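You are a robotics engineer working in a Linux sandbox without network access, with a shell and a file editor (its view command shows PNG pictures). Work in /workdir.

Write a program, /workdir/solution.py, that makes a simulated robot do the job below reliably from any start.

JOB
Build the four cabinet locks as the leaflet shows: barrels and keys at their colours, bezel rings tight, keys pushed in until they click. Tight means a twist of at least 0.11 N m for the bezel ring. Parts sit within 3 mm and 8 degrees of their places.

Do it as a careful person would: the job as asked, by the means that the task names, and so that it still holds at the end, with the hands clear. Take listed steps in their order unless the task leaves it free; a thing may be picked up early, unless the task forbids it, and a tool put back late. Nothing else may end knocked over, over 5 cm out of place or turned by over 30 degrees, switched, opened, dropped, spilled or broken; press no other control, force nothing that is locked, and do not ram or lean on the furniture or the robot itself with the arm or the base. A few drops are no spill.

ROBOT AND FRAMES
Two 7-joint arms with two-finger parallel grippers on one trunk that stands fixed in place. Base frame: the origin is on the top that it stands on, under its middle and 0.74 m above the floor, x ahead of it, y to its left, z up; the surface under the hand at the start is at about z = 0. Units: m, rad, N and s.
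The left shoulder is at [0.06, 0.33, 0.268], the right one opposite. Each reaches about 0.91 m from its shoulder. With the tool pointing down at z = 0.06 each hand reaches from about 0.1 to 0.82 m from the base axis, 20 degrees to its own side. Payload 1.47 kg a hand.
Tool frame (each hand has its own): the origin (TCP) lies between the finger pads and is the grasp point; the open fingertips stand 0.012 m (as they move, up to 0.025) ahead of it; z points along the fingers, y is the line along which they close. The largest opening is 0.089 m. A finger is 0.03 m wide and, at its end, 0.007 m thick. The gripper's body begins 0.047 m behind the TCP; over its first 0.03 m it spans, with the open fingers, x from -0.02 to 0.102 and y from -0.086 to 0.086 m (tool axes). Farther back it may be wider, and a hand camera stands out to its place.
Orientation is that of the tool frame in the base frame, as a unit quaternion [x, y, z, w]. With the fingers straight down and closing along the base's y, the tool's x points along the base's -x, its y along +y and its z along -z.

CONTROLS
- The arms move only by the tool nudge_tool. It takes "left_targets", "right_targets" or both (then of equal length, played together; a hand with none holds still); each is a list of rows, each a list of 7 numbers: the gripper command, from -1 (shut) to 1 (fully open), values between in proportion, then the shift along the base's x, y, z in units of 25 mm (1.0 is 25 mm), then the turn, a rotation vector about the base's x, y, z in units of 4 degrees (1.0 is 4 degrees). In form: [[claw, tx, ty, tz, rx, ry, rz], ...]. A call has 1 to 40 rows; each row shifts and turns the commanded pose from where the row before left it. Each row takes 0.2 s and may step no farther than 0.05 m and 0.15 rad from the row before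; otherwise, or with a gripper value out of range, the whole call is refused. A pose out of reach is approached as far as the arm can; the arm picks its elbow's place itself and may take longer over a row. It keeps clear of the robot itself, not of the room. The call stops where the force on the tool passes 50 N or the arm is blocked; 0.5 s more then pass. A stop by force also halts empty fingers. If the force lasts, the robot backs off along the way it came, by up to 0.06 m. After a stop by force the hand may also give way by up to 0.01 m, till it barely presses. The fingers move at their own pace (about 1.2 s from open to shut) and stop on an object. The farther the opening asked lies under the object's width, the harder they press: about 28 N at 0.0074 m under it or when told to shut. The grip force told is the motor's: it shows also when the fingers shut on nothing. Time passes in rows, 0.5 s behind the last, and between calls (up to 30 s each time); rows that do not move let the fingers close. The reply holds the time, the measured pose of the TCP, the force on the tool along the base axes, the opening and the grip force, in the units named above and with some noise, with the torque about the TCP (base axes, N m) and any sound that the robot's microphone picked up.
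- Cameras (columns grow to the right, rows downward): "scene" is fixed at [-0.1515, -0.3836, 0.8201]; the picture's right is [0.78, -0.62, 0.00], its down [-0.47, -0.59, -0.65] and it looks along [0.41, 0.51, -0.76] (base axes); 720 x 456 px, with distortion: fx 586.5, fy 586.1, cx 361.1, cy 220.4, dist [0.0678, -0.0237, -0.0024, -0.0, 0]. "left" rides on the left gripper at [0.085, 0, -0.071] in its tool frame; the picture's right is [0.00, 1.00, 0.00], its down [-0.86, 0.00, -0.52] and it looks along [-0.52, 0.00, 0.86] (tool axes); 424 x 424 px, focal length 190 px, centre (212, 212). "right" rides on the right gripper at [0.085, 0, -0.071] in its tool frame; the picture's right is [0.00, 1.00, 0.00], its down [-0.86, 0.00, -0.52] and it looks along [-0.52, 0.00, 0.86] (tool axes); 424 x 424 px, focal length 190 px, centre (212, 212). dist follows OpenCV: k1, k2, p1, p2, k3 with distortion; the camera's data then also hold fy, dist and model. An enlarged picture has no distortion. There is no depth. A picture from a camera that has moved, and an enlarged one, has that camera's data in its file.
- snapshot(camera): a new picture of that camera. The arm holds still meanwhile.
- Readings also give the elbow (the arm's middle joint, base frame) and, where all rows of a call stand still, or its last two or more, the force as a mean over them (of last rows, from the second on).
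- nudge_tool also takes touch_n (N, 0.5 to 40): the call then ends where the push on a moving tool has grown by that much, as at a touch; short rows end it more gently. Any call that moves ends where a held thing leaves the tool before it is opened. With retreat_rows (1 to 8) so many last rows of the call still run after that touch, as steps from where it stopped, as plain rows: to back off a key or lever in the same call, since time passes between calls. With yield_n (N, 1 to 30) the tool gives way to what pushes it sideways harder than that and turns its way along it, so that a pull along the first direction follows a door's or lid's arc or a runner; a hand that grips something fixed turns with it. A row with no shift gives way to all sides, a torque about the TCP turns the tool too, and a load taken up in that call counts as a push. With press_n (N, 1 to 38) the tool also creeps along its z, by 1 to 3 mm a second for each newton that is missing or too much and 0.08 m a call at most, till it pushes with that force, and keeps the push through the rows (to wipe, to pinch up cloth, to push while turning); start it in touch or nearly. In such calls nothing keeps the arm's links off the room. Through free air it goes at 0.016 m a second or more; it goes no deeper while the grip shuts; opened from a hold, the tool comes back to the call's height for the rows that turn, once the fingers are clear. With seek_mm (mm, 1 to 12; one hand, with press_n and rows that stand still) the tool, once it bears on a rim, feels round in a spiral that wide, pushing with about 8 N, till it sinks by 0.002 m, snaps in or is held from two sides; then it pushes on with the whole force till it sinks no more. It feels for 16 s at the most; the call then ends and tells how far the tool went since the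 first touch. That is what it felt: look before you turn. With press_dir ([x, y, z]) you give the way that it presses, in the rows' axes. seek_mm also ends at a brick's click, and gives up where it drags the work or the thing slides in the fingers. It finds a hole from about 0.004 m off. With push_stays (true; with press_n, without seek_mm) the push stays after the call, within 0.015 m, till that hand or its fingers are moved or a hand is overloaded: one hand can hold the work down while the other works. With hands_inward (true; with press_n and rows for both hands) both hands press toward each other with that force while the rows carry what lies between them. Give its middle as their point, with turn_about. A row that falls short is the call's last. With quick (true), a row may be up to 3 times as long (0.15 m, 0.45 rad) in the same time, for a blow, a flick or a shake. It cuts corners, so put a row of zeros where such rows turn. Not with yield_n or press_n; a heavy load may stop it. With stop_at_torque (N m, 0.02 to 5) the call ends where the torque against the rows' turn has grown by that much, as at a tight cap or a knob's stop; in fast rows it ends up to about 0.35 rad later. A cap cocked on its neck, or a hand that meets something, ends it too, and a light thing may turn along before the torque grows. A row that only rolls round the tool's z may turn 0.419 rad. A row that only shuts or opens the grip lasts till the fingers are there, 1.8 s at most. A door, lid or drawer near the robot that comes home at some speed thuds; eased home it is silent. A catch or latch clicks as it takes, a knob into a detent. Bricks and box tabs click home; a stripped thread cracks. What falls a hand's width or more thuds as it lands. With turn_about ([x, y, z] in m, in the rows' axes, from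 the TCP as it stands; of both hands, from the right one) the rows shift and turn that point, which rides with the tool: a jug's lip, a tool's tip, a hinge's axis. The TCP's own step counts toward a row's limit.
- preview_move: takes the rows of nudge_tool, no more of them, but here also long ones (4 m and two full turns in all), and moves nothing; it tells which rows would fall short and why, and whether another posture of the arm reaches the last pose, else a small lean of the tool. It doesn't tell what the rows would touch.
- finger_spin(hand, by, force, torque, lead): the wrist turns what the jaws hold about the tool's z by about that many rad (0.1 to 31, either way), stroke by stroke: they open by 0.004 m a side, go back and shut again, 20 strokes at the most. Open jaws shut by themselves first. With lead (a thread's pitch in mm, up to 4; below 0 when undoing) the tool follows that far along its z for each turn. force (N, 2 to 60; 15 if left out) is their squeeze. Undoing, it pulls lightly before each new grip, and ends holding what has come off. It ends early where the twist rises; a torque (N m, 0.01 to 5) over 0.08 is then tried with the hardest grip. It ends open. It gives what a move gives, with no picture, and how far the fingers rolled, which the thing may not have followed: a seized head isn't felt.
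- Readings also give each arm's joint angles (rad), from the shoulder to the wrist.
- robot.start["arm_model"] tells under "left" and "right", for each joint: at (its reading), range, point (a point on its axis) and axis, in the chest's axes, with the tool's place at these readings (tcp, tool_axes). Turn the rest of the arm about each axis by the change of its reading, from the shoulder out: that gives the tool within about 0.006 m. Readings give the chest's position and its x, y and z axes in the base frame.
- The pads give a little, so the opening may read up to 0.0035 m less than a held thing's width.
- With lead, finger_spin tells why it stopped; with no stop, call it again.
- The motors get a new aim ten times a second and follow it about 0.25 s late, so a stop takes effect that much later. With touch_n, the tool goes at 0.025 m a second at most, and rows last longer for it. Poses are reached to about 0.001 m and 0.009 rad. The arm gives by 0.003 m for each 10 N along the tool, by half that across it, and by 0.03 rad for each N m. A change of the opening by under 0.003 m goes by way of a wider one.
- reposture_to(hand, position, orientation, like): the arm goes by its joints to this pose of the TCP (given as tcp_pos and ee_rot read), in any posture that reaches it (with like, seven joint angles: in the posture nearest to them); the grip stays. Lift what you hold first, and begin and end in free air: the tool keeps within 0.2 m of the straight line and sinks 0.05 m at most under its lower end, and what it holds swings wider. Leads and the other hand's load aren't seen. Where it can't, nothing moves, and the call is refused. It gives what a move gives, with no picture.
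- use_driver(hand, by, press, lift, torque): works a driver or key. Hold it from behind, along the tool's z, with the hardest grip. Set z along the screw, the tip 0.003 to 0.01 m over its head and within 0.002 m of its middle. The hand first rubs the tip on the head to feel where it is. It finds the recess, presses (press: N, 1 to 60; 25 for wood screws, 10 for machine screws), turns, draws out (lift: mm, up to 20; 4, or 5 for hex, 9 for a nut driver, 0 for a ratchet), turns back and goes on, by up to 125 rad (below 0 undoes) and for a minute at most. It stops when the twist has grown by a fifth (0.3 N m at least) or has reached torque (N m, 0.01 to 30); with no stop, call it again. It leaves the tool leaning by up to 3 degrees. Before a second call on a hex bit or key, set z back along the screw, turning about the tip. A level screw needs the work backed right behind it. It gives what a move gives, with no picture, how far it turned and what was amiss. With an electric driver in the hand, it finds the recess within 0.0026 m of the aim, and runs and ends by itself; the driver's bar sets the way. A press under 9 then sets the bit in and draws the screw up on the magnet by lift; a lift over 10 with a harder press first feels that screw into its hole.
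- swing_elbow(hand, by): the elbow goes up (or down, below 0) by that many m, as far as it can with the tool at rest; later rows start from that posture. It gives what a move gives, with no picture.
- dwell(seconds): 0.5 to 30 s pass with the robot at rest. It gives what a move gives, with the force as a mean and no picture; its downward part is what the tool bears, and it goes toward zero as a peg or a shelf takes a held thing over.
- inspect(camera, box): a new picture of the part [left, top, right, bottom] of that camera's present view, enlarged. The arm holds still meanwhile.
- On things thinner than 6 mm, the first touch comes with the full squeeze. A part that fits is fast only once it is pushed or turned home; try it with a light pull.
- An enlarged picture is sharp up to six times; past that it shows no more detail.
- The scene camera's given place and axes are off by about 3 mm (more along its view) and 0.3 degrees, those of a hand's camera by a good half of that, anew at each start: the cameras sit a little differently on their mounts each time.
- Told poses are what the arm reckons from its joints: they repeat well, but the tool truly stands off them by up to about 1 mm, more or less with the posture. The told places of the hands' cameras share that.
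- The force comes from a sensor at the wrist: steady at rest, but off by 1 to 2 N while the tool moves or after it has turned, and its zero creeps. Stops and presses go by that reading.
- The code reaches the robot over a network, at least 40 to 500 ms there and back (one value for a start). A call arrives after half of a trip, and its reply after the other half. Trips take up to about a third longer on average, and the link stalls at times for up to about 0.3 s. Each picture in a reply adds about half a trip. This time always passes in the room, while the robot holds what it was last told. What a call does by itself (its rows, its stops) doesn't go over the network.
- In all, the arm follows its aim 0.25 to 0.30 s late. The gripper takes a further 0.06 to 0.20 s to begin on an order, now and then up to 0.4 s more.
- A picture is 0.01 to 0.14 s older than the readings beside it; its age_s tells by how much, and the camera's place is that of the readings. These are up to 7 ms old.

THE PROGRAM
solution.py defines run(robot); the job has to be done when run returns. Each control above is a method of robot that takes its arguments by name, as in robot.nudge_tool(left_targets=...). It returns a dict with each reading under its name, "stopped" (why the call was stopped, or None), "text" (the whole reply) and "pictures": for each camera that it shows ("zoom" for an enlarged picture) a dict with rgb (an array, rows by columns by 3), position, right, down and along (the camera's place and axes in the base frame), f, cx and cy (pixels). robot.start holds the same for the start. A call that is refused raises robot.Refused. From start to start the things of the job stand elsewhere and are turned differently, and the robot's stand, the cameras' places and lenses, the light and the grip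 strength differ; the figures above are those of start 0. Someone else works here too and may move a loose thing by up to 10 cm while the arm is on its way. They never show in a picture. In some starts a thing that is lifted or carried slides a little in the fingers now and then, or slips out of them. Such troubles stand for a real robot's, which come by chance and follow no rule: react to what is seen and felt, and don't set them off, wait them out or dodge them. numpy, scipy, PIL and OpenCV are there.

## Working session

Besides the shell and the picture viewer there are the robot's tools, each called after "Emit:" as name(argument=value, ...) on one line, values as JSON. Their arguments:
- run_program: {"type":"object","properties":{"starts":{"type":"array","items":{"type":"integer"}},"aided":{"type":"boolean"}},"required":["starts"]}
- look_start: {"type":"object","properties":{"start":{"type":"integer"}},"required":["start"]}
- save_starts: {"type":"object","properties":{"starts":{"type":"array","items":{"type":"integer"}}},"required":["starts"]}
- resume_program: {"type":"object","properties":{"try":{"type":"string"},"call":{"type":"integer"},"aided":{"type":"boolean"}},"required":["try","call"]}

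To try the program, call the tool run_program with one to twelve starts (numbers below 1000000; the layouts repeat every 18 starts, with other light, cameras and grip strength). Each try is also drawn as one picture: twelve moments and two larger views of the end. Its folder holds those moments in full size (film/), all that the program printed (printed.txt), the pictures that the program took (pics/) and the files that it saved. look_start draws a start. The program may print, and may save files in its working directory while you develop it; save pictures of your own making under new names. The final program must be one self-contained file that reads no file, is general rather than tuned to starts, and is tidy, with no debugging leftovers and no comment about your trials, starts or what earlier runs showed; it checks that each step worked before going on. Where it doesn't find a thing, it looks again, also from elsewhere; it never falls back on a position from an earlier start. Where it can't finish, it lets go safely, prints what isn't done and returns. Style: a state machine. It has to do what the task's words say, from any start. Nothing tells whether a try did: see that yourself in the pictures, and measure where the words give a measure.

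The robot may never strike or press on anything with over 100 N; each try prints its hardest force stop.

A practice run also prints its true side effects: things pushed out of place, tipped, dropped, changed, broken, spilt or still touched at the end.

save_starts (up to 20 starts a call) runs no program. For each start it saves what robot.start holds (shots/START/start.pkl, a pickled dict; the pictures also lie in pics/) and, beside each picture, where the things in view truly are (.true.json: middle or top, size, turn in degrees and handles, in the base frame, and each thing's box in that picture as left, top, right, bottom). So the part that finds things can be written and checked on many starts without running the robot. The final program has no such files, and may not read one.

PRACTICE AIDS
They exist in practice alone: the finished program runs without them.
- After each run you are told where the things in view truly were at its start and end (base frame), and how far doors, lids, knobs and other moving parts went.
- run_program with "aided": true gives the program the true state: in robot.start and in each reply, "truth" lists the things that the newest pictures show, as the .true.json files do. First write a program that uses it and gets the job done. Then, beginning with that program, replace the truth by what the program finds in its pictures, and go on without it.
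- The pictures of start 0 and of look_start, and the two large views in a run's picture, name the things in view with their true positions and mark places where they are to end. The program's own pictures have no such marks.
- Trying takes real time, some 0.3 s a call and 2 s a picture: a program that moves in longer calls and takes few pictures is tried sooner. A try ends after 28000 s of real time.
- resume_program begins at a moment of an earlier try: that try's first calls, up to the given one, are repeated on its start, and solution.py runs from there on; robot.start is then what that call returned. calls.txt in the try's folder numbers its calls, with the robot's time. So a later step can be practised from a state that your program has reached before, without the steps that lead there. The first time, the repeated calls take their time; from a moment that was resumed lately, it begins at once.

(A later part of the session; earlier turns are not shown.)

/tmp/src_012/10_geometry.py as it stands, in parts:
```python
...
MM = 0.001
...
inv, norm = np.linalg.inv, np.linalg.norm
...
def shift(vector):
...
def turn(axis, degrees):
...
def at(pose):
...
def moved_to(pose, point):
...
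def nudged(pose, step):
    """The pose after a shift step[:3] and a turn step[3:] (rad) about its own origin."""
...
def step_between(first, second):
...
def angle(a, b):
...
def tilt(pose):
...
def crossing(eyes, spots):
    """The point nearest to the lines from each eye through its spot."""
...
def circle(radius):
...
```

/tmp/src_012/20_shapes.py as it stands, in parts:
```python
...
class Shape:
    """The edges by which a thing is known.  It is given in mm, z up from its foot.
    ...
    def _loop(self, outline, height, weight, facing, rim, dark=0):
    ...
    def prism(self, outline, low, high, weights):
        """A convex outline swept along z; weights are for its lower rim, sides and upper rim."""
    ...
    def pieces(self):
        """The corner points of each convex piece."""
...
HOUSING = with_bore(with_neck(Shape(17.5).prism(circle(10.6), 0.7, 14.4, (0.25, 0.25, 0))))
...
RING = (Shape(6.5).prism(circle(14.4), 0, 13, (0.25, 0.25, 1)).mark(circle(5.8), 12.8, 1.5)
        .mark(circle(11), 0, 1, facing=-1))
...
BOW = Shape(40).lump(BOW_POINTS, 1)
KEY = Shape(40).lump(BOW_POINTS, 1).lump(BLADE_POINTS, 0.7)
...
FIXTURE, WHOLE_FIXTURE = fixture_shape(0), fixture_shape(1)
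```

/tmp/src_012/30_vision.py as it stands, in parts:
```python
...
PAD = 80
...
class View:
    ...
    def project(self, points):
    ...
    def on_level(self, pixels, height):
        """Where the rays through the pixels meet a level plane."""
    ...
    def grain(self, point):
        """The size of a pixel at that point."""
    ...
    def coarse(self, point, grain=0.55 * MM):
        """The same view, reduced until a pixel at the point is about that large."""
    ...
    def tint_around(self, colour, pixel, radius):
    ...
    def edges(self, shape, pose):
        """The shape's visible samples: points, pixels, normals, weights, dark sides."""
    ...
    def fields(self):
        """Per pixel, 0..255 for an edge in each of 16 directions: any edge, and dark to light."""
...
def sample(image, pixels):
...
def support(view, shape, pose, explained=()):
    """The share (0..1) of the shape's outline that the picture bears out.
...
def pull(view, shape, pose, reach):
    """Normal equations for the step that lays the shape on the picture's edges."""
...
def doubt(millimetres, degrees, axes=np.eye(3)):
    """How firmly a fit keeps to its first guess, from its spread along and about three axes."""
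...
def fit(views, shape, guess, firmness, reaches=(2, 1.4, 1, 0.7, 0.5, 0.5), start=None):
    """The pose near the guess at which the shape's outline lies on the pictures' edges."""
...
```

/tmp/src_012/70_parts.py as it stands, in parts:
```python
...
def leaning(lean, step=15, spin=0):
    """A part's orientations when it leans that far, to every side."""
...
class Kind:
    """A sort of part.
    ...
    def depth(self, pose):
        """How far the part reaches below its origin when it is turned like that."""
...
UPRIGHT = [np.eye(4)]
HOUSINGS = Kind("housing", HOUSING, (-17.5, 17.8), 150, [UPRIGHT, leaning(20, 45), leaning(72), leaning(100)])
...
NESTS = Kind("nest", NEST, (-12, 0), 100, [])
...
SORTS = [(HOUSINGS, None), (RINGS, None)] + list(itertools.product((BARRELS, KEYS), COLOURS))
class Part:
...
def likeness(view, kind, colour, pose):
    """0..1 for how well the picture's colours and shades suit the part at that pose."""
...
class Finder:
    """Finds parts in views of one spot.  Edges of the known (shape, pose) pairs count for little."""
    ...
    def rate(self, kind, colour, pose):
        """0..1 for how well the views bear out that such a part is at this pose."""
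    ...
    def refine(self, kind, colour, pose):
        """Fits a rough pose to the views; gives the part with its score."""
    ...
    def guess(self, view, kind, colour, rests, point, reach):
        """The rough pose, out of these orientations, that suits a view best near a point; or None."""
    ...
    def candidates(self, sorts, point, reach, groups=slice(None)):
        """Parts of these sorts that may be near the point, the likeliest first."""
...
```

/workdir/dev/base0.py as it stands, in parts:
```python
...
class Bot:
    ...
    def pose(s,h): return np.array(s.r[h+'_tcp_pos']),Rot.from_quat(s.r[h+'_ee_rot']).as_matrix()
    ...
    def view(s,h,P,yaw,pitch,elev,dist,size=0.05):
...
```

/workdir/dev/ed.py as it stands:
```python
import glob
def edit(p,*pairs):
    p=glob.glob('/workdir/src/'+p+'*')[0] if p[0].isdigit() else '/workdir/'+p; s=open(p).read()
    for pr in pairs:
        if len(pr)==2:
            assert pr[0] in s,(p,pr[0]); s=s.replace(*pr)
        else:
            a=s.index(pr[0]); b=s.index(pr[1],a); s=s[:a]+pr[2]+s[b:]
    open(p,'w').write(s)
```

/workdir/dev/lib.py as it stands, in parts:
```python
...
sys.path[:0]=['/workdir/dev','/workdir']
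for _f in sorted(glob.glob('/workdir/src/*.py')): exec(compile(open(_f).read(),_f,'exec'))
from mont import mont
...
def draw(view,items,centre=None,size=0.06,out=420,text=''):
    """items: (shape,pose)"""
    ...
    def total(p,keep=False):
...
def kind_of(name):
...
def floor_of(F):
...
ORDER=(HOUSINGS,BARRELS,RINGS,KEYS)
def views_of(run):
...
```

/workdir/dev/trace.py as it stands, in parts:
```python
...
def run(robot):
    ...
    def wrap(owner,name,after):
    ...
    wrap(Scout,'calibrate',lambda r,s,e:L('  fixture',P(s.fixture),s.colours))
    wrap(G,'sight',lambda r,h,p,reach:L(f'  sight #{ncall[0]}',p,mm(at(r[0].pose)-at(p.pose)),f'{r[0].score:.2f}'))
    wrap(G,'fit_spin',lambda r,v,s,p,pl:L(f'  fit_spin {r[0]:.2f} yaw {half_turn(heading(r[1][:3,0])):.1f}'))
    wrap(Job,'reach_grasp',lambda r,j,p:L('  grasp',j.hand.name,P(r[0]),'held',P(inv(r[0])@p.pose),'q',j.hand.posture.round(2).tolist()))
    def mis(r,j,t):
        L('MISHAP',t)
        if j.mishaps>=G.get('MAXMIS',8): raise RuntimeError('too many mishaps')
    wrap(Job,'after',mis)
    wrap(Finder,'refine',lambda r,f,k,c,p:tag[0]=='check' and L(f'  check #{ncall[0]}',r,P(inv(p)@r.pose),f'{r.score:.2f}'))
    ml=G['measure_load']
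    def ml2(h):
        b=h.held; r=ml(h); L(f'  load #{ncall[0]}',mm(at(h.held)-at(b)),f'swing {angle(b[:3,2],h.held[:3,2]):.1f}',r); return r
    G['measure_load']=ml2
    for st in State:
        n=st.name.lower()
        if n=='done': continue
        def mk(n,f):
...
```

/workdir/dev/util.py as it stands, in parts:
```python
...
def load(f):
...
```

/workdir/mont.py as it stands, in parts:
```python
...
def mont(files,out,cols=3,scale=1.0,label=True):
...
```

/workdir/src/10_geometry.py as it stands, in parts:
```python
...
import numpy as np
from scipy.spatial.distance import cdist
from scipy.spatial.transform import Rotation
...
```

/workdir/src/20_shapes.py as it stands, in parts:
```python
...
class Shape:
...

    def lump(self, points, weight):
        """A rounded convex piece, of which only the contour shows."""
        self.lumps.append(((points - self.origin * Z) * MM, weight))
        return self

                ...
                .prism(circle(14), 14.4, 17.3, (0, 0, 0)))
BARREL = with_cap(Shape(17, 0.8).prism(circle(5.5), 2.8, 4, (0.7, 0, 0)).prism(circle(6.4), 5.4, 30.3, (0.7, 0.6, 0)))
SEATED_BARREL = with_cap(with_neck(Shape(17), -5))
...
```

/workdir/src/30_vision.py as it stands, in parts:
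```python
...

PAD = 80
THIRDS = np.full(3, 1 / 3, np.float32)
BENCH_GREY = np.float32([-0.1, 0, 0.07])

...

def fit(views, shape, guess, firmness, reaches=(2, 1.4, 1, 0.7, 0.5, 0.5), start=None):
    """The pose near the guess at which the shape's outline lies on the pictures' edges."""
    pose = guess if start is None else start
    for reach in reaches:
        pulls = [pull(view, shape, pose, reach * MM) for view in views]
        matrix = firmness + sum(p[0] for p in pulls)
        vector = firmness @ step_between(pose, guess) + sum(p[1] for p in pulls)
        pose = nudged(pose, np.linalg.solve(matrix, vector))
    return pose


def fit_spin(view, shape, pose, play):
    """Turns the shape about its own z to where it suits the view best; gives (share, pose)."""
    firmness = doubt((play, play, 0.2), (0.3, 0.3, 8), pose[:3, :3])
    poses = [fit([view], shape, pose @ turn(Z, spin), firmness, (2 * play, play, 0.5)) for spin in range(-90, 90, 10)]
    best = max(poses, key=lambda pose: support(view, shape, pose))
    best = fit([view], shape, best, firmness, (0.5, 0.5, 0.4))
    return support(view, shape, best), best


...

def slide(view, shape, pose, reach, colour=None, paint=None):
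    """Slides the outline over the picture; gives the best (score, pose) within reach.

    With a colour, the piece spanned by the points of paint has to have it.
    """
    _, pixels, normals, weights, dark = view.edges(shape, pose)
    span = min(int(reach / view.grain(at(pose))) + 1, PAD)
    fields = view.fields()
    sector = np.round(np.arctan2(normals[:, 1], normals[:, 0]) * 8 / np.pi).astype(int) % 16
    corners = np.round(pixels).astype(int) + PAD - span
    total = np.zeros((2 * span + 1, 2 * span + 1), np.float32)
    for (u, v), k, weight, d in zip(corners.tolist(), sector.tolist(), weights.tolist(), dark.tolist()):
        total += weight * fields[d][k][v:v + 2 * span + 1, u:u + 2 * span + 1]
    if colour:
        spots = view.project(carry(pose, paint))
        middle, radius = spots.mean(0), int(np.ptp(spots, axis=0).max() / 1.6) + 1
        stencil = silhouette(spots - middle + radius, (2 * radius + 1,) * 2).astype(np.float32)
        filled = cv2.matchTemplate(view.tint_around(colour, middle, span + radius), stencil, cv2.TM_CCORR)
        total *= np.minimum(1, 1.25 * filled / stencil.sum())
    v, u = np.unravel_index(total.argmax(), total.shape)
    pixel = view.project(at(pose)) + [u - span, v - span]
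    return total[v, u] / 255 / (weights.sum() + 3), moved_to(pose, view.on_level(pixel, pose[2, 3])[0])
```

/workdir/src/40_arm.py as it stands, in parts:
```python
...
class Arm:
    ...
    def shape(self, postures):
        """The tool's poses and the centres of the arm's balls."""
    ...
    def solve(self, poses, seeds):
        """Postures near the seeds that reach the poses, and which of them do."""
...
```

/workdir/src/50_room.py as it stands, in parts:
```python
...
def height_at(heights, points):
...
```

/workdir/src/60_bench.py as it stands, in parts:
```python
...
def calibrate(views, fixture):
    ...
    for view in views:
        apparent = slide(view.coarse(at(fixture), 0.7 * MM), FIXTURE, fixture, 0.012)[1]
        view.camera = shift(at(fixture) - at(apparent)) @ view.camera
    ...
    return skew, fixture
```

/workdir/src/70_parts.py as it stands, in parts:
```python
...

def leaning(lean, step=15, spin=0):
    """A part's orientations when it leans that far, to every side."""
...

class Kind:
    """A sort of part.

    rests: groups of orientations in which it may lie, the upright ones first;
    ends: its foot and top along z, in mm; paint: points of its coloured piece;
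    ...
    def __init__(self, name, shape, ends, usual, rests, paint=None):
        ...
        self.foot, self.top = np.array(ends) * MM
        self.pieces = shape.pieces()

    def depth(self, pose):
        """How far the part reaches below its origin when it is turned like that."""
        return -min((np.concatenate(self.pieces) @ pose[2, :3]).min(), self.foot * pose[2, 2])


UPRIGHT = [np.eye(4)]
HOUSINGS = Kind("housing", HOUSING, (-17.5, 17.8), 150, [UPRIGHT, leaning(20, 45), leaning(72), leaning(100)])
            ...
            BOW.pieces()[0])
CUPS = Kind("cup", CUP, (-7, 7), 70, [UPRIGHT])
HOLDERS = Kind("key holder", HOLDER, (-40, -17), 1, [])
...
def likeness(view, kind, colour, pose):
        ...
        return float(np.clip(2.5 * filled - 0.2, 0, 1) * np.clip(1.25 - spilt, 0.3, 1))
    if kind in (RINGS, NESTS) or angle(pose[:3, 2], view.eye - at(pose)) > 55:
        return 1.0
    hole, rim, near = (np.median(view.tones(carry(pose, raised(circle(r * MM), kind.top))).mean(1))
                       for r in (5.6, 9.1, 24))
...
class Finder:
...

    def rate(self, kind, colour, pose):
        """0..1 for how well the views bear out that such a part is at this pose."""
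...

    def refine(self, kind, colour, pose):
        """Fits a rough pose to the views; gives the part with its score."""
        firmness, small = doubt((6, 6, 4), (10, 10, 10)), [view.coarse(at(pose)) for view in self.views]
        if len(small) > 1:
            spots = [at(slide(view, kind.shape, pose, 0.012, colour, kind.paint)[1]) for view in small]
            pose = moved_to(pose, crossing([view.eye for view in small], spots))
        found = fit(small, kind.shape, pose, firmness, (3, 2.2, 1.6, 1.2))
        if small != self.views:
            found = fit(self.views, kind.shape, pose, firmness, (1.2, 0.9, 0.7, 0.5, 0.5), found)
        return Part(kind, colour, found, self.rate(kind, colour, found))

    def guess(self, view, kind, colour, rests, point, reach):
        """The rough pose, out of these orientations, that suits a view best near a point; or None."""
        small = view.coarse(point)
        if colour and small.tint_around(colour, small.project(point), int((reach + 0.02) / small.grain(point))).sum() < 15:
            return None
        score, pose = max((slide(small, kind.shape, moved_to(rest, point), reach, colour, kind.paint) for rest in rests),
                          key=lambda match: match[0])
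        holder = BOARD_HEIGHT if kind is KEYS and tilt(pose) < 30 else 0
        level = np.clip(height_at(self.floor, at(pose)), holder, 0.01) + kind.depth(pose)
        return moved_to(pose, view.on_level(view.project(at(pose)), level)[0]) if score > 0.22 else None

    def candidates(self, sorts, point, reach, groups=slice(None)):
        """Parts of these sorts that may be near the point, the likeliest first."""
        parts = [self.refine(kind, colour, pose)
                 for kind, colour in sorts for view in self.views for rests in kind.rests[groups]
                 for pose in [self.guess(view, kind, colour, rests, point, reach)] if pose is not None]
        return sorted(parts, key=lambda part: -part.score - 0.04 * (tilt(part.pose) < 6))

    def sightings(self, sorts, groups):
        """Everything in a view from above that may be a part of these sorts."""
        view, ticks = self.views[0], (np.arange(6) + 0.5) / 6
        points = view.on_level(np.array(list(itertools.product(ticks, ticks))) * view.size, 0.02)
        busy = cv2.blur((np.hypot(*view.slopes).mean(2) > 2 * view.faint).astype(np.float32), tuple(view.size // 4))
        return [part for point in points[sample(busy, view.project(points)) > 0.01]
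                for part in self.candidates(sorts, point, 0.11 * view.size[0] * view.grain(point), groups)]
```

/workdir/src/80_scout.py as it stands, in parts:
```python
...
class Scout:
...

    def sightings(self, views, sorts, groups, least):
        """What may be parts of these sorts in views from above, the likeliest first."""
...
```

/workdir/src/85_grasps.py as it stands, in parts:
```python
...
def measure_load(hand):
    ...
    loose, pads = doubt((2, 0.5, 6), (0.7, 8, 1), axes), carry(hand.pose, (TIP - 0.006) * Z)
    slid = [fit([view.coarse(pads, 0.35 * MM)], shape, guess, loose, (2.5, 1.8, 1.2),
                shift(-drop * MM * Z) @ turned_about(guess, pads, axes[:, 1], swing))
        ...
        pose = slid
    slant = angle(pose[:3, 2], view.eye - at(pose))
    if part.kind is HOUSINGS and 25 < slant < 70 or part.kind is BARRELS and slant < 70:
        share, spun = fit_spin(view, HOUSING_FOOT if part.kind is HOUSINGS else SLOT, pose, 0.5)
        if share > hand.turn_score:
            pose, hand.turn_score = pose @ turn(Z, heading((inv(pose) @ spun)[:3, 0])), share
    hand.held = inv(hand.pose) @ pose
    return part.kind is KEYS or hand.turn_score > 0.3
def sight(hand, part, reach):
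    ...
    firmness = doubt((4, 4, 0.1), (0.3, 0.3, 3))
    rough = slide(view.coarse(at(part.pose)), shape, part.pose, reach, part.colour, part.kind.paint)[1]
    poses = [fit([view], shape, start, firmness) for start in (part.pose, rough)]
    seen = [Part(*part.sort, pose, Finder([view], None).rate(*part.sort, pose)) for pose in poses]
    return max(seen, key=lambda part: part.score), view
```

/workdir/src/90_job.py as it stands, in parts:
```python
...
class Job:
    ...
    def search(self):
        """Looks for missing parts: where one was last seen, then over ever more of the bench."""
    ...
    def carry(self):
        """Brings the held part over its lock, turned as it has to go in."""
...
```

```bash
cd /workdir && cat > dev/fallen.py <<'E'
import re
STARTS16=(73,74,75,81,82,83,86,88)
def fixture_of(run):
    l=[l for l in open(glob.glob(f'/workdir/runs/{run}*/trace.txt')[0]) if '  fixture' in l][0]
    p=eval(l[l.index('['):l.index(']')+1]); return shift(np.array(p)*MM)@turn(Z,float(re.search(r'yaw (\S+)',l)[1]))
def cases(kinds,starts=STARTS16):
    for n in starts:
        run=f'016_start{n}'; E=views_of(run); F=fixture_of(run); fl=floor_of(F); T=[]
        for e in E:
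            if e['tag']=='over': T+=[t for t in e['truth'] if t not in T]
        C=[e for e in E if e['tag'].startswith('close')]; groups=[]
        for e in C:
            if groups and groups[-1][0]['tag']==e['tag'] and norm(groups[-1][0]['point']-e['point'])<.018 and len(groups[-1])<4: groups[-1].append(e)
            else: groups.append([e])
        for g in groups:
            name=g[0]['tag'][6:]; k,c=kind_of(name)
            if k not in kinds: continue
            ts=[min((t for t in e['truth'] if t['name']==name),key=lambda t:norm(np.array(t['centre'])-e['point']),default=None) for e in g]
            if None in ts: continue
            yield dict(n=n,F=F,floor=fl,views=[e['v'] for e in g],point=g[0]['point'],t=ts[0],ts=ts,sort=(k,c),T=T,over=[e['v'] for e in E if e['tag']=='over'])
E
cat > /tmp/e1.py <<'E'
exec(open('/workdir/dev/lib.py').read()); exec(open('/workdir/dev/fallen.py').read())
ims=[]
for c in cases([HOUSINGS]):
    t=c['t']; cen=np.array(t['centre'])
    f=Finder(c['views'][:2],c['floor'],[(WHOLE_FIXTURE,c['F'])]); t0=time.time()
    P=f.candidates(SORTS,c['point'],.02); P=[p for p in P if norm((at(p.pose)-cen)[:2])<.02]; p=P[0]
    print(len(ims),c['n'],t['tilt'],cen,'moved',(1000*norm(cen-c['ts'][-1]['centre'])).round(),'|',p,f'{p.score:.2f} tilt {tilt(p.pose):.0f} err',((at(p.pose)-cen)*1000).round(),f'{time.time()-t0:.1f}s')
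    ims.append(draw(c['views'][0],[(p.kind.shape,p.pose)],cen,.06,300,f'{len(ims)} {t["tilt"]} {tilt(p.pose):.0f} {p.score:.2f}'))
mont(ims,6,'/tmp/m.png') if 0 else None
pickle.dump(ims,open('/tmp/ims.pkl','wb'))
E
cat mont.py; timeout 500 python /tmp/e1.py
```

```text
import sys,cv2,numpy as np
def mont(files,out,cols=3,scale=1.0,label=True):
    ims=[cv2.imread(f) if isinstance(f,str) else f for f in files]
    h=max(i.shape[0] for i in ims); w=max(i.shape[1] for i in ims)
    rows=(len(ims)+cols-1)//cols
    M=np.zeros((rows*h,cols*w,3),np.uint8)
    for k,i in enumerate(ims):
        M[(k//cols)*h:(k//cols)*h+i.shape[0],(k%cols)*w:(k%cols)*w+i.shape[1]]=i
        if label and isinstance(files[k],str): cv2.putText(M,files[k].split('/')[-1][:-4],((k%cols)*w+3,(k//cols)*h+14),0,0.5,(0,255,255),1)
    if scale!=1: M=cv2.resize(M,None,fx=scale,fy=scale,interpolation=cv2.INTER_AREA if scale<1 else cv2.INTER_CUBIC)
    cv2.imwrite(out,M)
if __name__=='__main__':
    mont(sys.argv[4:],sys.argv[1],int(sys.argv[2]),float(sys.argv[3]))
0 73 100 [ 0.332 -0.154  0.014] moved 0.0 | bezel ring 0.25 tilt 8 err [ 7. -9. -2.] 3.2s
1 73 126 [0.335 0.162 0.019] moved 0.0 | bezel ring 0.33 tilt 159 err [-0.  5.  0.] 2.7s
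2 74 72 [0.157 0.135 0.014] moved 0.0 | housing 0.30 tilt 72 err [2. 3. 4.] 1.0s
3 74 100 [0.328 0.002 0.013] moved 0.0 | housing 0.50 tilt 100 err [ 0. -1.  0.] 1.0s
4 74 100 [0.336 0.117 0.014] moved 0.0 | housing 0.53 tilt 100 err [ 2. -0. -0.] 0.9s
5 75 100 [0.376 0.312 0.022] moved 0.0 | housing 0.62 tilt 100 err [ 0. -0.  0.] 1.0s
6 75 77 [0.397 0.123 0.014] moved 0.0 | housing 0.44 tilt 104 err [ 3.  2. -4.] 1.6s
7 75 100 [0.193 0.159 0.014] moved 0.0 | bezel ring 0.30 tilt 3 err [ -4.   7. -19.] 1.1s
8 75 100 [0.074 0.251 0.014] moved 0.0 | housing 0.52 tilt 98 err [-2.  1. -2.] 0.8s
9 81 93 [ 0.199 -0.214  0.014] moved 0.0 | housing 0.59 tilt 94 err [-1. -1.  0.] 0.9s
10 81 73 [0.263 0.09  0.015] moved 0.0 | housing 0.59 tilt 73 err [-1. -0.  0.] 2.9s
11 81 100 [ 0.232 -0.296  0.022] moved 0.0 | housing 0.51 tilt 101 err [-2. -0.  1.] 1.0s
12 82 100 [ 0.391 -0.148  0.013] moved 0.0 | blue barrel 0.68 tilt 1 err [ -4. -19.   4.] 2.2s
13 82 100 [ 0.366 -0.035  0.014] moved 0.0 | housing 0.42 tilt 100 err [ 1. -0.  0.] 1.0s
14 82 76 [ 0.35  -0.2    0.014] moved 0.0 | housing 0.34 tilt 77 err [ 3. -1.  0.] 2.8s
15 83 67 [0.419 0.162 0.016] moved 0.0 | housing 0.67 tilt 67 err [1. 1. 0.] 0.8s
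16 83 100 [ 0.434 -0.095  0.014] moved 0.0 | housing 0.35 tilt 104 err [-0.  3. -4.] 0.8s
17 83 111 [0.253 0.02  0.022] moved 0.0 | housing 0.40 tilt 106 err [ 1.  2. -2.] 2.9s
18 83 100 [0.201 0.123 0.014] moved 0.0 | housing 0.54 tilt 100 err [0. 1. 0.] 1.6s
19 86 100 [ 0.388 -0.007  0.014] moved 0.0 | housing 0.55 tilt 100 err [ 1. -0.  0.] 1.7s
20 86 100 [ 0.117 -0.185  0.014] moved 0.0 | housing 0.57 tilt 101 err [0. 2. 3.] 1.0s
21 88 130 [ 0.477 -0.108  0.019] moved 0.0 | bezel ring 0.25 tilt 1 err [ 6.  9. -9.] 0.9s
22 88 100 [0.261 0.162 0.022] moved 0.0 | housing 0.65 tilt 100 err [0. 1. 0.] 0.8s
```

```bash
cd /workdir && cat > /tmp/e2.py <<'E'
exec(open('/workdir/dev/lib.py').read()); exec(open('/workdir/dev/fallen.py').read())
ims=[]
for i,c in enumerate(cases([HOUSINGS])):
    t=c['t']; cen=np.array(t['centre'])
    if i in (0,1,2,6,7,12,14,16,21,5):
        for v in c['views'][:2]: ims.append(draw(v,[],cen,.065,320,f'{i} {t["tilt"]}'))
mont(ims,'/tmp/m.png',4)
E
timeout 500 python /tmp/e2.py
```

```text
(no output)
```

View /tmp/m.png

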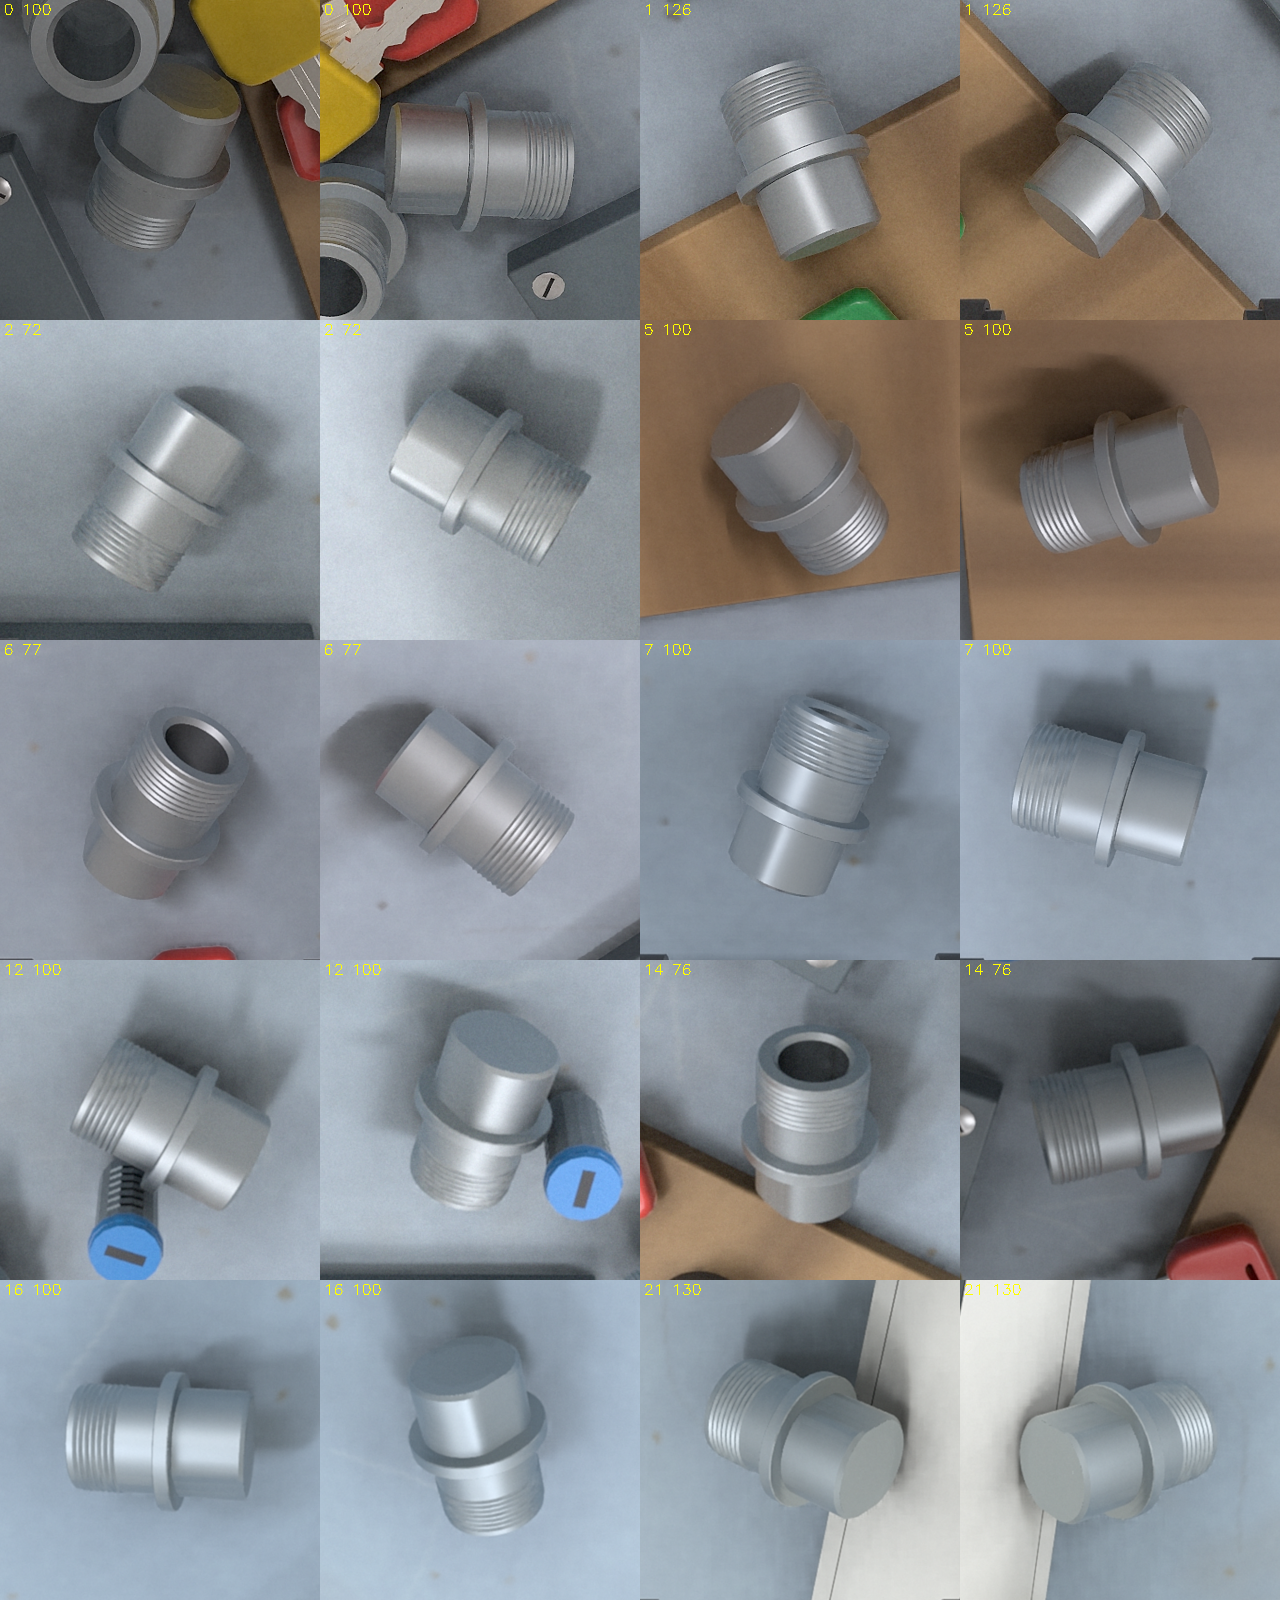

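```bash
cd /workdir && rm -rf /tmp/src_016 && cp -r src /tmp/src_016 && cat > /tmp/p.py <<'E'
exec(open('/workdir/dev/ed.py').read())
edit('30',('def slide(view','    fields = view.fields()','''def agreement(view, shape, pose, span, colour=None, paint=None):
    """How well (0..1) the outline suits the picture, for each shift of up to span pixels.

    With a colour, the piece spanned by the points of paint has to have it.
    """
    _, pixels, normals, weights, dark = view.edges(shape, pose)
'''),
('''    v, u = np.unravel_index(total.argmax(), total.shape)
    pixel = view.project(at(pose)) + [u - span, v - span]
    return total[v, u] / 255 / (weights.sum() + 3), moved_to(pose, view.on_level(pixel, pose[2, 3])[0])
''','''    return total / np.float32(255 * (weights.sum() + 3))


def slide(view, shape, pose, reach, colour=None, paint=None):
    """Slides the outline over the picture; gives the best pose within reach at the same height."""
    span = min(int(reach / view.grain(at(pose))) + 1, PAD)
    pixel = view.project(at(pose)) + cv2.minMaxLoc(agreement(view, shape, pose, span, colour, paint))[3] - span
    return moved_to(pose, view.on_level(pixel, pose[2, 3])[0])
'''))
edit('60',("FIXTURE, fixture, 0.012)[1]","FIXTURE, fixture, 0.012)"))
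edit('85',("part.colour, part.kind.paint)[1]","part.colour, part.kind.paint)"))
edit('20',('''    def lump(self''','''    def bands(self, outline, heights):
        """Lines that run round the side of the last prism."""
        for height in heights:
            self._loop(outline, height, 1, 0, True)
        return self

    def lump(self'''),
('BARREL = with_cap','''THREAD = (Shape(17.5).prism(circle(14), 14.4, 17.3, (0, 0, 0)).prism(circle(10.4), 17.3, 35.3, (0, 0, 0))
          .bands(circle(10.4), (28, 30.2, 32.4)))
BARREL = with_cap'''),)
E
grep -n "BARREL = with_cap" src/20*; sed -i "s/('BARREL = with_cap','''THREAD/('\\\\nBARREL = with_cap','''\\\\nTHREAD/" /tmp/p.py; python /tmp/p.py; sed -n 108,130p src/20*; grep -n "slide(\|crossing(\|\.refine(\|candidates(\|\.rests" src/*
```

```text
115:BARREL = with_cap(Shape(17, 0.8).prism(circle(5.5), 2.8, 4, (0.7, 0, 0)).prism(circle(6.4), 5.4, 30.3, (0.7, 0.6, 0)))
116:SEATED_BARREL = with_cap(with_neck(Shape(17), -5))
def with_bore(shape):
    return shape.mark(circle(7.85), 35.3, 0.7).mark(circle(6.9), 34.4, 2, dark=1)


def with_cap(shape):
    return shape.prism(circle(7.2), 30.3, 33, (1, 1, 0.6)).prism(circle(6.9), 33, 34.1, (0, 0, 0.6))


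FOOT = np.clip(circle(11), [-9.5, -11], [9.5, 11])
HOUSING = with_bore(with_neck(Shape(17.5).prism(circle(10.6), 0.7, 14.4, (0.25, 0.25, 0))))
SEATED_HOUSING = with_bore(with_neck(Shape(17.5)))
HOUSING_FOOT = (Shape(17.5, 0.7).prism(FOOT, 0.7, 14.4, (1, 1, 0))
                .prism(circle(14), 14.4, 17.3, (0, 0, 0)))
THREAD = (Shape(17.5).prism(circle(14), 14.4, 17.3, (0, 0, 0)).prism(circle(10.4), 17.3, 35.3, (0, 0, 0))
          .bands(circle(10.4), (28, 30.2, 32.4)))
BARREL = with_cap(Shape(17, 0.8).prism(circle(5.5), 2.8, 4, (0.7, 0, 0)).prism(circle(6.4), 5.4, 30.3, (0.7, 0.6, 0)))
SEATED_BARREL = with_cap(with_neck(Shape(17), -5))
SLOT = Shape(17, 0.5).mark(oblong(7.8, 2.4), 34.1, 1, dark=1)
RING = (Shape(6.5).prism(circle(14.4), 0, 13, (0.25, 0.25, 1)).mark(circle(5.8), 12.8, 1.5)
        .mark(circle(11), 0, 1, facing=-1))
BOW_POINTS = slab(oblong(23.2, 23, 7, (0, 40)), 6.2, 1.6)[:, [1, 0, 2]]
BLADE_POINTS = slab(oblong(7, 29, 0, (0, 14.5)), 2)[:, [1, 0, 2]]
BOW = Shape(40).lump(BOW_POINTS, 1)
src/10_geometry.py:91:def crossing(eyes, spots):
src/30_vision.py:226:def slide(view, shape, pose, reach, colour=None, paint=None):
src/60_bench.py:98:        apparent = slide(view.coarse(at(fixture), 0.7 * MM), FIXTURE, fixture, 0.012)
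src/70_parts.py:17:        self.name, self.shape, self.usual, self.rests, self.paint = name, shape, usual, rests, paint
src/70_parts.py:104:            spots = [at(slide(view, kind.shape, pose, 0.012, colour, kind.paint)[1]) for view in small]
src/70_parts.py:105:            pose = moved_to(pose, crossing([view.eye for view in small], spots))
src/70_parts.py:116:        score, pose = max((slide(small, kind.shape, moved_to(rest, point), reach, colour, kind.paint) for rest in rests),
src/70_parts.py:122:    def candidates(self, sorts, point, reach, groups=slice(None)):
src/70_parts.py:124:        parts = [self.refine(kind, colour, pose)
src/70_parts.py:125:                 for kind, colour in sorts for view in self.views for rests in kind.rests[groups]
src/70_parts.py:135:                for part in self.candidates(sorts, point, 0.11 * view.size[0] * view.grain(point), groups)]
src/80_scout.py:107:            found = [part for part in self.finder(views).candidates(SORTS, point, 0.02) if part.score > least
src/85_grasps.py:122:    rough = slide(view.coarse(at(part.pose)), shape, part.pose, reach, part.colour, part.kind.paint)
src/90_job.py:246:        seen = Finder(views, None).refine(step.built, colour, place)
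```

```bash
cd /workdir && cat > /tmp/p.py <<'E'
exec(open('/workdir/dev/ed.py').read())
edit('70',('def leaning(','class Kind','''def leaning(*leans, spin=0):
    """A part's orientations when it leans that far, to every side."""
    return [turn(Z, way) @ turn(Y, lean) @ turn(Z, spin) for lean in leans
            for way in np.linspace(0, 360, int(1 + 27 * np.sin(np.radians(lean))), endpoint=False)]


'''),
("    rests: groups of orientations in which it may lie, the upright ones first;","    rests: the orientations in which it may lie: upright, those that are common besides, and rare ones;"),
("        self.pieces = shape.pieces()\n","        self.pieces = shape.pieces()\n        self.points = np.concatenate(self.pieces)\n"),
("(np.concatenate(self.pieces) @ pose[2, :3])","(self.points @ pose[2, :3])"),
('UPRIGHT = [np','CUPS = Kind','''UPRIGHT = leaning(0)
HOUSINGS = Kind("housing", HOUSING, (-17.5, 17.8), 150,
                [UPRIGHT, leaning(20, 73, 100, 180), leaning(45, 60, 87, 114, 128, 143, 160)])
BARRELS = Kind("barrel", BARREL, (-17, 17), 95, [UPRIGHT, leaning(68, 88, 108, 180), leaning(20, 45, 128, 155)],
               np.concatenate(BARREL.pieces()[2:]))
RINGS = Kind("bezel ring", RING, (-6.5, 6.5), 135, [UPRIGHT, leaning(20, 90, 160, 180), leaning(40, 70, 110, 140)])
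KEYS = Kind("key", KEY, (-40, 11), 100,
            [[turn(Z, spin) for spin in range(0, 180, 15)], leaning(70, 92, spin=90),
             leaning(20, 45, 110, spin=90) + [turn(Z, spin) @ turn(Y, 180) for spin in range(0, 180, 15)]],
            BOW.pieces()[0])
'''),
('''    if kind in (RINGS, NESTS) or angle(pose[:3, 2], view.eye - at(pose)) > 55:
        return 1.0
''','''    slant = angle(pose[:3, 2], view.eye - at(pose))
    if kind is HOUSINGS and 55 < slant < 140 and view.grain(at(pose)) < 0.25 * MM:
        return min(1.0, 0.5 + support(view, THREAD, pose))
    if kind in (RINGS, NESTS) or slant > 55:
        return 1.0
'''),
('    def refine(self','    def sightings','''    def refine(self, kind, colour, pose):
        """Fits a rough pose to the views; gives the part with its score."""
        firmness, small = doubt((6, 6, 4), (10, 10, 10)), [view.coarse(at(pose)) for view in self.views]
        found = fit(small, kind.shape, pose, firmness, (2.6, 2, 1.6, 1.2))
        if small != self.views:
            found = fit(self.views, kind.shape, pose, firmness, (1.2, 0.9, 0.7, 0.5, 0.5), found)
        return Part(kind, colour, found, self.rate(kind, colour, found))

    def locate(self, kind, colour, pose):
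        """The part that should be at about this pose, as the views show it."""
        spots = [at(slide(view.coarse(at(pose)), kind.shape, pose, 0.012, colour, kind.paint)) for view in self.views]
        return self.refine(kind, colour, moved_to(pose, crossing([view.eye for view in self.views], spots)))

    def resting_spots(self, point, reach, step):
        """A grid around the point on the floor; with several views, at all of its levels there."""
        ticks = np.arange(-reach, reach, step)
        ground = np.stack(np.meshgrid(point[0] + ticks, point[1] + ticks, 0.0), -1)[:, :, 0]
        floor = height_at(self.floor, ground)[..., None]
        if len(self.views) == 1:
            return ground + np.minimum(floor, 0.01) * Z
        return np.concatenate([ground + level * Z for level in np.arange(floor.min() - 2 * MM, floor.max() + 2.5 * MM, MM)])

    def guesses(self, kind, colour, rests, point, reach):
        """For each orientation, the pose near a point that suits the views best; the likeliest first."""
        small = [view.coarse(point) for view in self.views]
        grain = small[0].grain(point)
        if colour and small[0].tint_around(colour, small[0].project(point), int((reach + 0.02) / grain)).sum() < 15:
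            return []
        spots = self.resting_spots(point, reach, grain)
        middle, lift = spots.mean((0, 1)), kind.depth(rests[0]) * Z
        shifts = [np.float32(view.project(spots + lift) - view.project(middle + lift)) for view in small]
        span, found = min(int(abs(np.array(shifts)).max()) + 1, PAD), []
        for rest in rests:
            pose = moved_to(rest, middle + kind.depth(rest) * Z)
            scores = sum(sample(agreement(view, kind.shape, pose, span, colour, kind.paint), pixels + span)
                         for view, pixels in zip(small, shifts)) / len(small)
            found.append((scores.max(), shift(spots.reshape(-1, 3)[scores.argmax()] - middle) @ pose))
        return [pose for score, pose in sorted(found, key=lambda guess: -guess[0]) if score > 0.2]

    def candidates(self, sorts, point, reach, groups, count=1):
        """Parts of these sorts that may be near the point, so many from each group of rests; the likeliest first."""
        parts = [self.refine(kind, colour, pose) for kind, colour in sorts for rests in kind.rests[groups]
                 for pose in self.guesses(kind, colour, rests, point, reach)[:count]]
        return sorted(parts, key=lambda part: -part.score - 0.04 * (tilt(part.pose) < 6))

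'''))
edit('90',("Finder(views, None).refine(","Finder(views, None).locate("))
E
python /tmp/p.py; cat > /tmp/e1.py <<'E'
exec(open('/workdir/dev/lib.py').read()); exec(open('/workdir/dev/fallen.py').read())
ims=[]; K=ORDER[int(sys.argv[1])]; n=0
for c in cases([K]):
  t=c['t']; cen=np.array(t['centre']); s=f"{n} {c['n']} tilt {t['tilt']} z {cen[2]}"
  for V in (c['views'][:2],c['views'][2:4]):
    if len(V)<2: continue
    f=Finder(V,c['floor'],[(WHOLE_FIXTURE,c['F'])]); t0=time.time()
    mid=lambda p:carry(p.pose,Z*(p.kind.foot+p.kind.top)/2)
    P=f.candidates([x for x in SORTS if x[1] in (None,c['sort'][1])] if len(sys.argv)>2 else [c['sort']],c['point'],.025 if K is KEYS else .02,slice(None),4); P=[p for p in P if norm((mid(p)-cen)[:2])<.016]
    if not P: s+=' | none'; continue
    p=P[0]; o=[q for q in P if q.sort!=p.sort or angle(q.pose[:3,2],p.pose[:3,2])>20 or norm(at(q.pose)-at(p.pose))>.004]
    s+=f' | {p.kind.name} {p.score:.2f} ({o[0].score if o else 0:.2f}) tilt {tilt(p.pose):.0f} err {((mid(p)-cen)*1000).round().astype(int)} {time.time()-t0:.1f}s'
    ims.append(draw(V[0],[(p.kind.shape,p.pose)],cen,.07,300,f'{n} {t["tilt"]} {tilt(p.pose):.0f} {p.score:.2f}'))
  print(s,flush=True); n+=1
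pickle.dump(ims,open(f'/tmp/ims{sys.argv[1]}.pkl','wb'))
E
timeout 550 python /tmp/e1.py 0
```

```text
0 73 tilt 100 z 0.014 | housing 0.49 (0.28) tilt 99 err [ 1  0 -1] 1.8s | housing 0.61 (0.20) tilt 100 err [ 0 -1  0] 1.7s
1 73 tilt 126 z 0.019 | housing 0.55 (0.26) tilt 126 err [0 0 0] 2.0s | housing 0.31 (0.28) tilt 127 err [ 0  0 -2] 2.1s
2 74 tilt 72 z 0.014 | housing 0.21 (0.18) tilt 109 err [0 4 2] 1.6s | housing 0.33 (0.33) tilt 74 err [ 0  1 -2] 1.7s
3 74 tilt 100 z 0.013 | housing 0.49 (0.23) tilt 100 err [ 1 -1  0] 1.9s | housing 0.34 (0.23) tilt 101 err [0 0 1] 1.8s
4 74 tilt 100 z 0.014 | housing 0.52 (0.21) tilt 100 err [ 2 -1  0] 2.0s | housing 0.39 (0.13) tilt 99 err [ 2  1 -3] 2.0s
5 75 tilt 100 z 0.022 | housing 0.64 (0.26) tilt 99 err [0 0 1] 1.7s | housing 0.63 (0.19) tilt 101 err [0 0 0] 1.8s
6 75 tilt 77 z 0.014 | housing 0.36 (0.28) tilt 78 err [1 1 0] 2.0s | housing 0.50 (0.25) tilt 77 err [0 1 0] 2.2s
7 75 tilt 100 z 0.014 | housing 0.60 (0.32) tilt 101 err [-1  1  2] 1.8s | housing 0.45 (0.24) tilt 100 err [1 1 0] 1.9s
8 75 tilt 100 z 0.014 | housing 0.56 (0.21) tilt 99 err [-2  1 -1] 1.9s | housing 0.54 (0.33) tilt 99 err [-3  0  0] 1.8s
9 81 tilt 93 z 0.014 | housing 0.43 (0.33) tilt 86 err [-1 -1  0] 2.0s | housing 0.45 (0.30) tilt 96 err [-1  0 -2] 2.1s
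10 81 tilt 73 z 0.015 | housing 0.51 (0.25) tilt 74 err [-1  0  0] 2.0s | housing 0.52 (0.11) tilt 73 err [-1 -1  0] 2.0s
11 81 tilt 100 z 0.022 | housing 0.50 (0.20) tilt 101 err [-2  0  2] 1.9s | housing 0.51 (0.22) tilt 99 err [-2  1  0] 2.0s
12 82 tilt 100 z 0.013 | housing 0.45 (0.15) tilt 99 err [2 0 1] 1.7s | housing 0.39 (0.15) tilt 99 err [ 2  0 -1] 1.6s
13 82 tilt 100 z 0.014 | housing 0.41 (0.24) tilt 100 err [1 0 0] 2.0s | housing 0.54 (0.32) tilt 100 err [1 0 2] 2.2s
14 82 tilt 76 z 0.014 | housing 0.34 (0.17) tilt 77 err [2 0 0] 1.9s | housing 0.47 (0.24) tilt 76 err [ 2  0 -1] 1.9s
15 83 tilt 67 z 0.016 | housing 0.67 (0.19) tilt 67 err [1 1 1] 2.1s | housing 0.48 (0.32) tilt 68 err [0 1 1] 2.1s
16 83 tilt 100 z 0.014 | housing 0.64 (0.25) tilt 100 err [1 1 0] 2.0s | housing 0.46 (0.30) tilt 101 err [ 3 -1  0] 1.9s
17 83 tilt 111 z 0.022 | housing 0.42 (0.23) tilt 103 err [ 1  2 -4] 2.3s | housing 0.39 (0.20) tilt 105 err [ 1 -1 -3] 2.1s
18 83 tilt 100 z 0.014 | housing 0.45 (0.20) tilt 102 err [0 1 0] 2.0s | housing 0.64 (0.20) tilt 100 err [1 0 0] 1.7s
19 86 tilt 100 z 0.014 | housing 0.53 (0.23) tilt 100 err [1 0 0] 1.9s | housing 0.46 (0.23) tilt 100 err [ 1  0 -1] 1.8s
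20 86 tilt 100 z 0.014 | housing 0.55 (0.21) tilt 101 err [0 2 3] 1.8s | housing 0.56 (0.18) tilt 100 err [1 0 1] 1.8s
21 88 tilt 130 z 0.019 | housing 0.54 (0.32) tilt 130 err [0 2 1] 1.6s | housing 0.59 (0.26) tilt 130 err [1 1 1] 1.7s
22 88 tilt 100 z 0.022 | housing 0.65 (0.23) tilt 100 err [0 1 0] 1.8s | housing 0.59 (0.25) tilt 100 err [0 1 1] 1.9s
```

```bash
cd /workdir && cat > /tmp/p.py <<'E'
exec(open('/workdir/dev/ed.py').read())
import re
edit('30',('def fit(views','def fit_spin','''def fit(view, shape, guess, firmness, reaches=(2, 1.4, 1, 0.7, 0.5, 0.5), start=None):
    """The pose near the guess at which the shape's outline lies on the picture's edges."""
    pose = guess if start is None else start
    for reach in reaches:
        matrix, vector = pull(view, shape, pose, reach * MM)
        pose = nudged(pose, np.linalg.solve(firmness + matrix, firmness @ step_between(pose, guess) + vector))
    return pose


def fit_together(views, shape, guess, firmness, reaches, poses):
    """Like fit, with a pose for each view: they are turned alike, but their cameras may stand a little off."""
    count = len(views)
    for reach in reaches:
        offsets = at(np.array(poses)) - at(np.mean(poses, axis=0))
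        matrix = block_diag(firmness, np.eye(3 * count) / CAMERA_PLAY ** 2)
        vector = np.r_[firmness @ step_between(np.mean(poses, axis=0), guess), -offsets.ravel() / CAMERA_PLAY ** 2]
        effects = [np.c_[np.eye(6), np.kron(which, np.eye(6, 3))] for which in np.eye(count)]
        for view, pose, effect in zip(views, poses, effects):
            stiffness, force = pull(view, shape, pose, reach * MM)
            matrix, vector = matrix + effect.T @ stiffness @ effect, vector + effect.T @ force
        poses = [nudged(pose, effect @ np.linalg.solve(matrix, vector)) for pose, effect in zip(poses, effects)]
    return poses


'''),('PAD = 80\n','PAD = 80\nCAMERA_PLAY = 0.6 * MM\n'))
edit('10',('from scipy.spatial.distance','from scipy.linalg import block_diag\nfrom scipy.spatial.distance'))
edit('70',('    def rate(self','    def locate','''    def rate(self, kind, colour, poses):
        """The part that the views show at these poses, with a score (0..1) for how well they bear it out."""
        scores = [support(view, kind.shape, pose, explained) * likeness(view, kind, colour, pose)
                  * min(1, 0.4 + 0.6 * view.edges(kind.shape, pose)[3].sum() / kind.usual)
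                  for view, pose, explained in zip(self.views, poses, self.explained)]
        return Part(kind, colour, np.mean(poses, axis=0), (np.mean(scores) + min(scores)) / 2)

    def refine(self, kind, colour, pose):
        """Fits a rough pose to the views; gives the part."""
        firmness, small = doubt((6, 6, 4), (10, 10, 10)), [view.coarse(at(pose)) for view in self.views]
        poses = fit_together(small, kind.shape, pose, firmness, (2.6, 2, 1.6, 1.2), [pose] * len(small))
        if small != self.views:
            poses = fit_together(self.views, kind.shape, pose, firmness, (1.2, 0.9, 0.7, 0.5, 0.5), poses)
        return self.rate(kind, colour, poses)

'''))
edit('85',("seen = [Part(*part.sort, pose, Finder([view], None).rate(*part.sort, pose)) for pose in poses]","seen = [Finder([view], None).rate(*part.sort, [pose]) for pose in poses]"),
("fit([view.coarse(pads, 0.35 * MM)]","fit(view.coarse(pads, 0.35 * MM)"))
for f in glob.glob('/workdir/src/*.py'):
    s=open(f).read(); open(f,'w').write(re.sub(r'fit\(\[(\w+)\]',r'fit(\1',s))
edit('dev/trace.py',("wrap(Finder,'refine'","wrap(Finder,'locate'"))
E
python /tmp/p.py; grep -n "fit(\[" src/*; timeout 550 python /tmp/e1.py 0 | cut -c1-150; python -c "
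import pickle;from mont import mont
I=pickle.load(open('/tmp/ims0.pkl','rb'));mont([I[k] for k in (4,5,12,18,28,34,35,24)],'/tmp/m.png',4)"
```

```text
0 73 tilt 100 z 0.014 | housing 0.52 (0.29) tilt 100 err [1 0 0] 1.8s | housing 0.64 (0.21) tilt 100 err [ 0 -1  0] 2.0s
1 73 tilt 126 z 0.019 | housing 0.57 (0.24) tilt 126 err [0 0 1] 2.3s | housing 0.47 (0.31) tilt 126 err [ 0  0 -1] 2.4s
2 74 tilt 72 z 0.014 | housing 0.22 (0.18) tilt 110 err [0 4 3] 1.8s | housing 0.38 (0.34) tilt 83 err [0 3 2] 1.7s
3 74 tilt 100 z 0.013 | housing 0.51 (0.24) tilt 100 err [ 1 -1  1] 1.8s | housing 0.34 (0.23) tilt 100 err [0 0 1] 1.9s
4 74 tilt 100 z 0.014 | housing 0.52 (0.22) tilt 100 err [2 0 0] 2.1s | housing 0.42 (0.14) tilt 99 err [ 1  0 -1] 2.0s
5 75 tilt 100 z 0.022 | housing 0.64 (0.25) tilt 99 err [0 0 1] 1.7s | housing 0.69 (0.19) tilt 101 err [-1  0  1] 1.8s
6 75 tilt 77 z 0.014 | housing 0.37 (0.28) tilt 78 err [1 1 1] 2.0s | housing 0.65 (0.31) tilt 78 err [0 2 1] 2.0s
7 75 tilt 100 z 0.014 | housing 0.64 (0.33) tilt 101 err [-1  2  1] 1.7s | housing 0.46 (0.25) tilt 99 err [1 1 0] 1.7s
8 75 tilt 100 z 0.014 | housing 0.63 (0.21) tilt 100 err [-1  0  1] 1.9s | housing 0.67 (0.33) tilt 99 err [-2  0  1] 1.9s
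9 81 tilt 93 z 0.014 | housing 0.44 (0.33) tilt 86 err [-1 -1  0] 2.0s | housing 0.49 (0.30) tilt 96 err [-1  0 -2] 2.0s
10 81 tilt 73 z 0.015 | housing 0.71 (0.26) tilt 74 err [-1  0  0] 1.7s | housing 0.54 (0.11) tilt 73 err [-1 -1  0] 1.9s
11 81 tilt 100 z 0.022 | housing 0.63 (0.20) tilt 101 err [-2  0  1] 1.7s | housing 0.62 (0.23) tilt 100 err [-2  1  0] 1.9s
12 82 tilt 100 z 0.013 | housing 0.45 (0.15) tilt 99 err [2 0 1] 1.7s | housing 0.50 (0.15) tilt 100 err [2 0 0] 1.7s
13 82 tilt 100 z 0.014 | housing 0.41 (0.24) tilt 100 err [1 0 0] 1.9s | housing 0.55 (0.22) tilt 100 err [1 0 1] 2.0s
14 82 tilt 76 z 0.014 | housing 0.36 (0.19) tilt 76 err [ 2 -1  0] 1.7s | housing 0.50 (0.24) tilt 76 err [2 0 1] 1.7s
15 83 tilt 67 z 0.016 | housing 0.68 (0.20) tilt 67 err [1 0 1] 2.1s | housing 0.57 (0.32) tilt 68 err [0 1 0] 2.2s
16 83 tilt 100 z 0.014 | housing 0.65 (0.25) tilt 100 err [1 1 0] 2.1s | housing 0.53 (0.22) tilt 100 err [ 2  0 -1] 2.1s
17 83 tilt 111 z 0.022 | housing 0.41 (0.24) tilt 113 err [ 3  2 -2] 2.1s | housing 0.41 (0.21) tilt 105 err [ 0  0 -3] 2.0s
18 83 tilt 100 z 0.014 | housing 0.49 (0.19) tilt 101 err [0 1 0] 1.9s | housing 0.65 (0.22) tilt 100 err [1 0 1] 1.8s
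19 86 tilt 100 z 0.014 | housing 0.54 (0.23) tilt 100 err [1 0 1] 1.9s | housing 0.46 (0.23) tilt 100 err [1 0 0] 1.8s
20 86 tilt 100 z 0.014 | housing 0.66 (0.22) tilt 101 err [0 1 1] 2.0s | housing 0.57 (0.18) tilt 100 err [1 0 1] 2.0s
21 88 tilt 130 z 0.019 | housing 0.56 (0.31) tilt 130 err [0 2 1] 1.7s | housing 0.59 (0.27) tilt 130 err [1 1 1] 1.9s
22 88 tilt 100 z 0.022 | housing 0.66 (0.23) tilt 101 err [0 1 1] 1.9s | housing 0.64 (0.25) tilt 100 err [0 1 1] 1.9s
```

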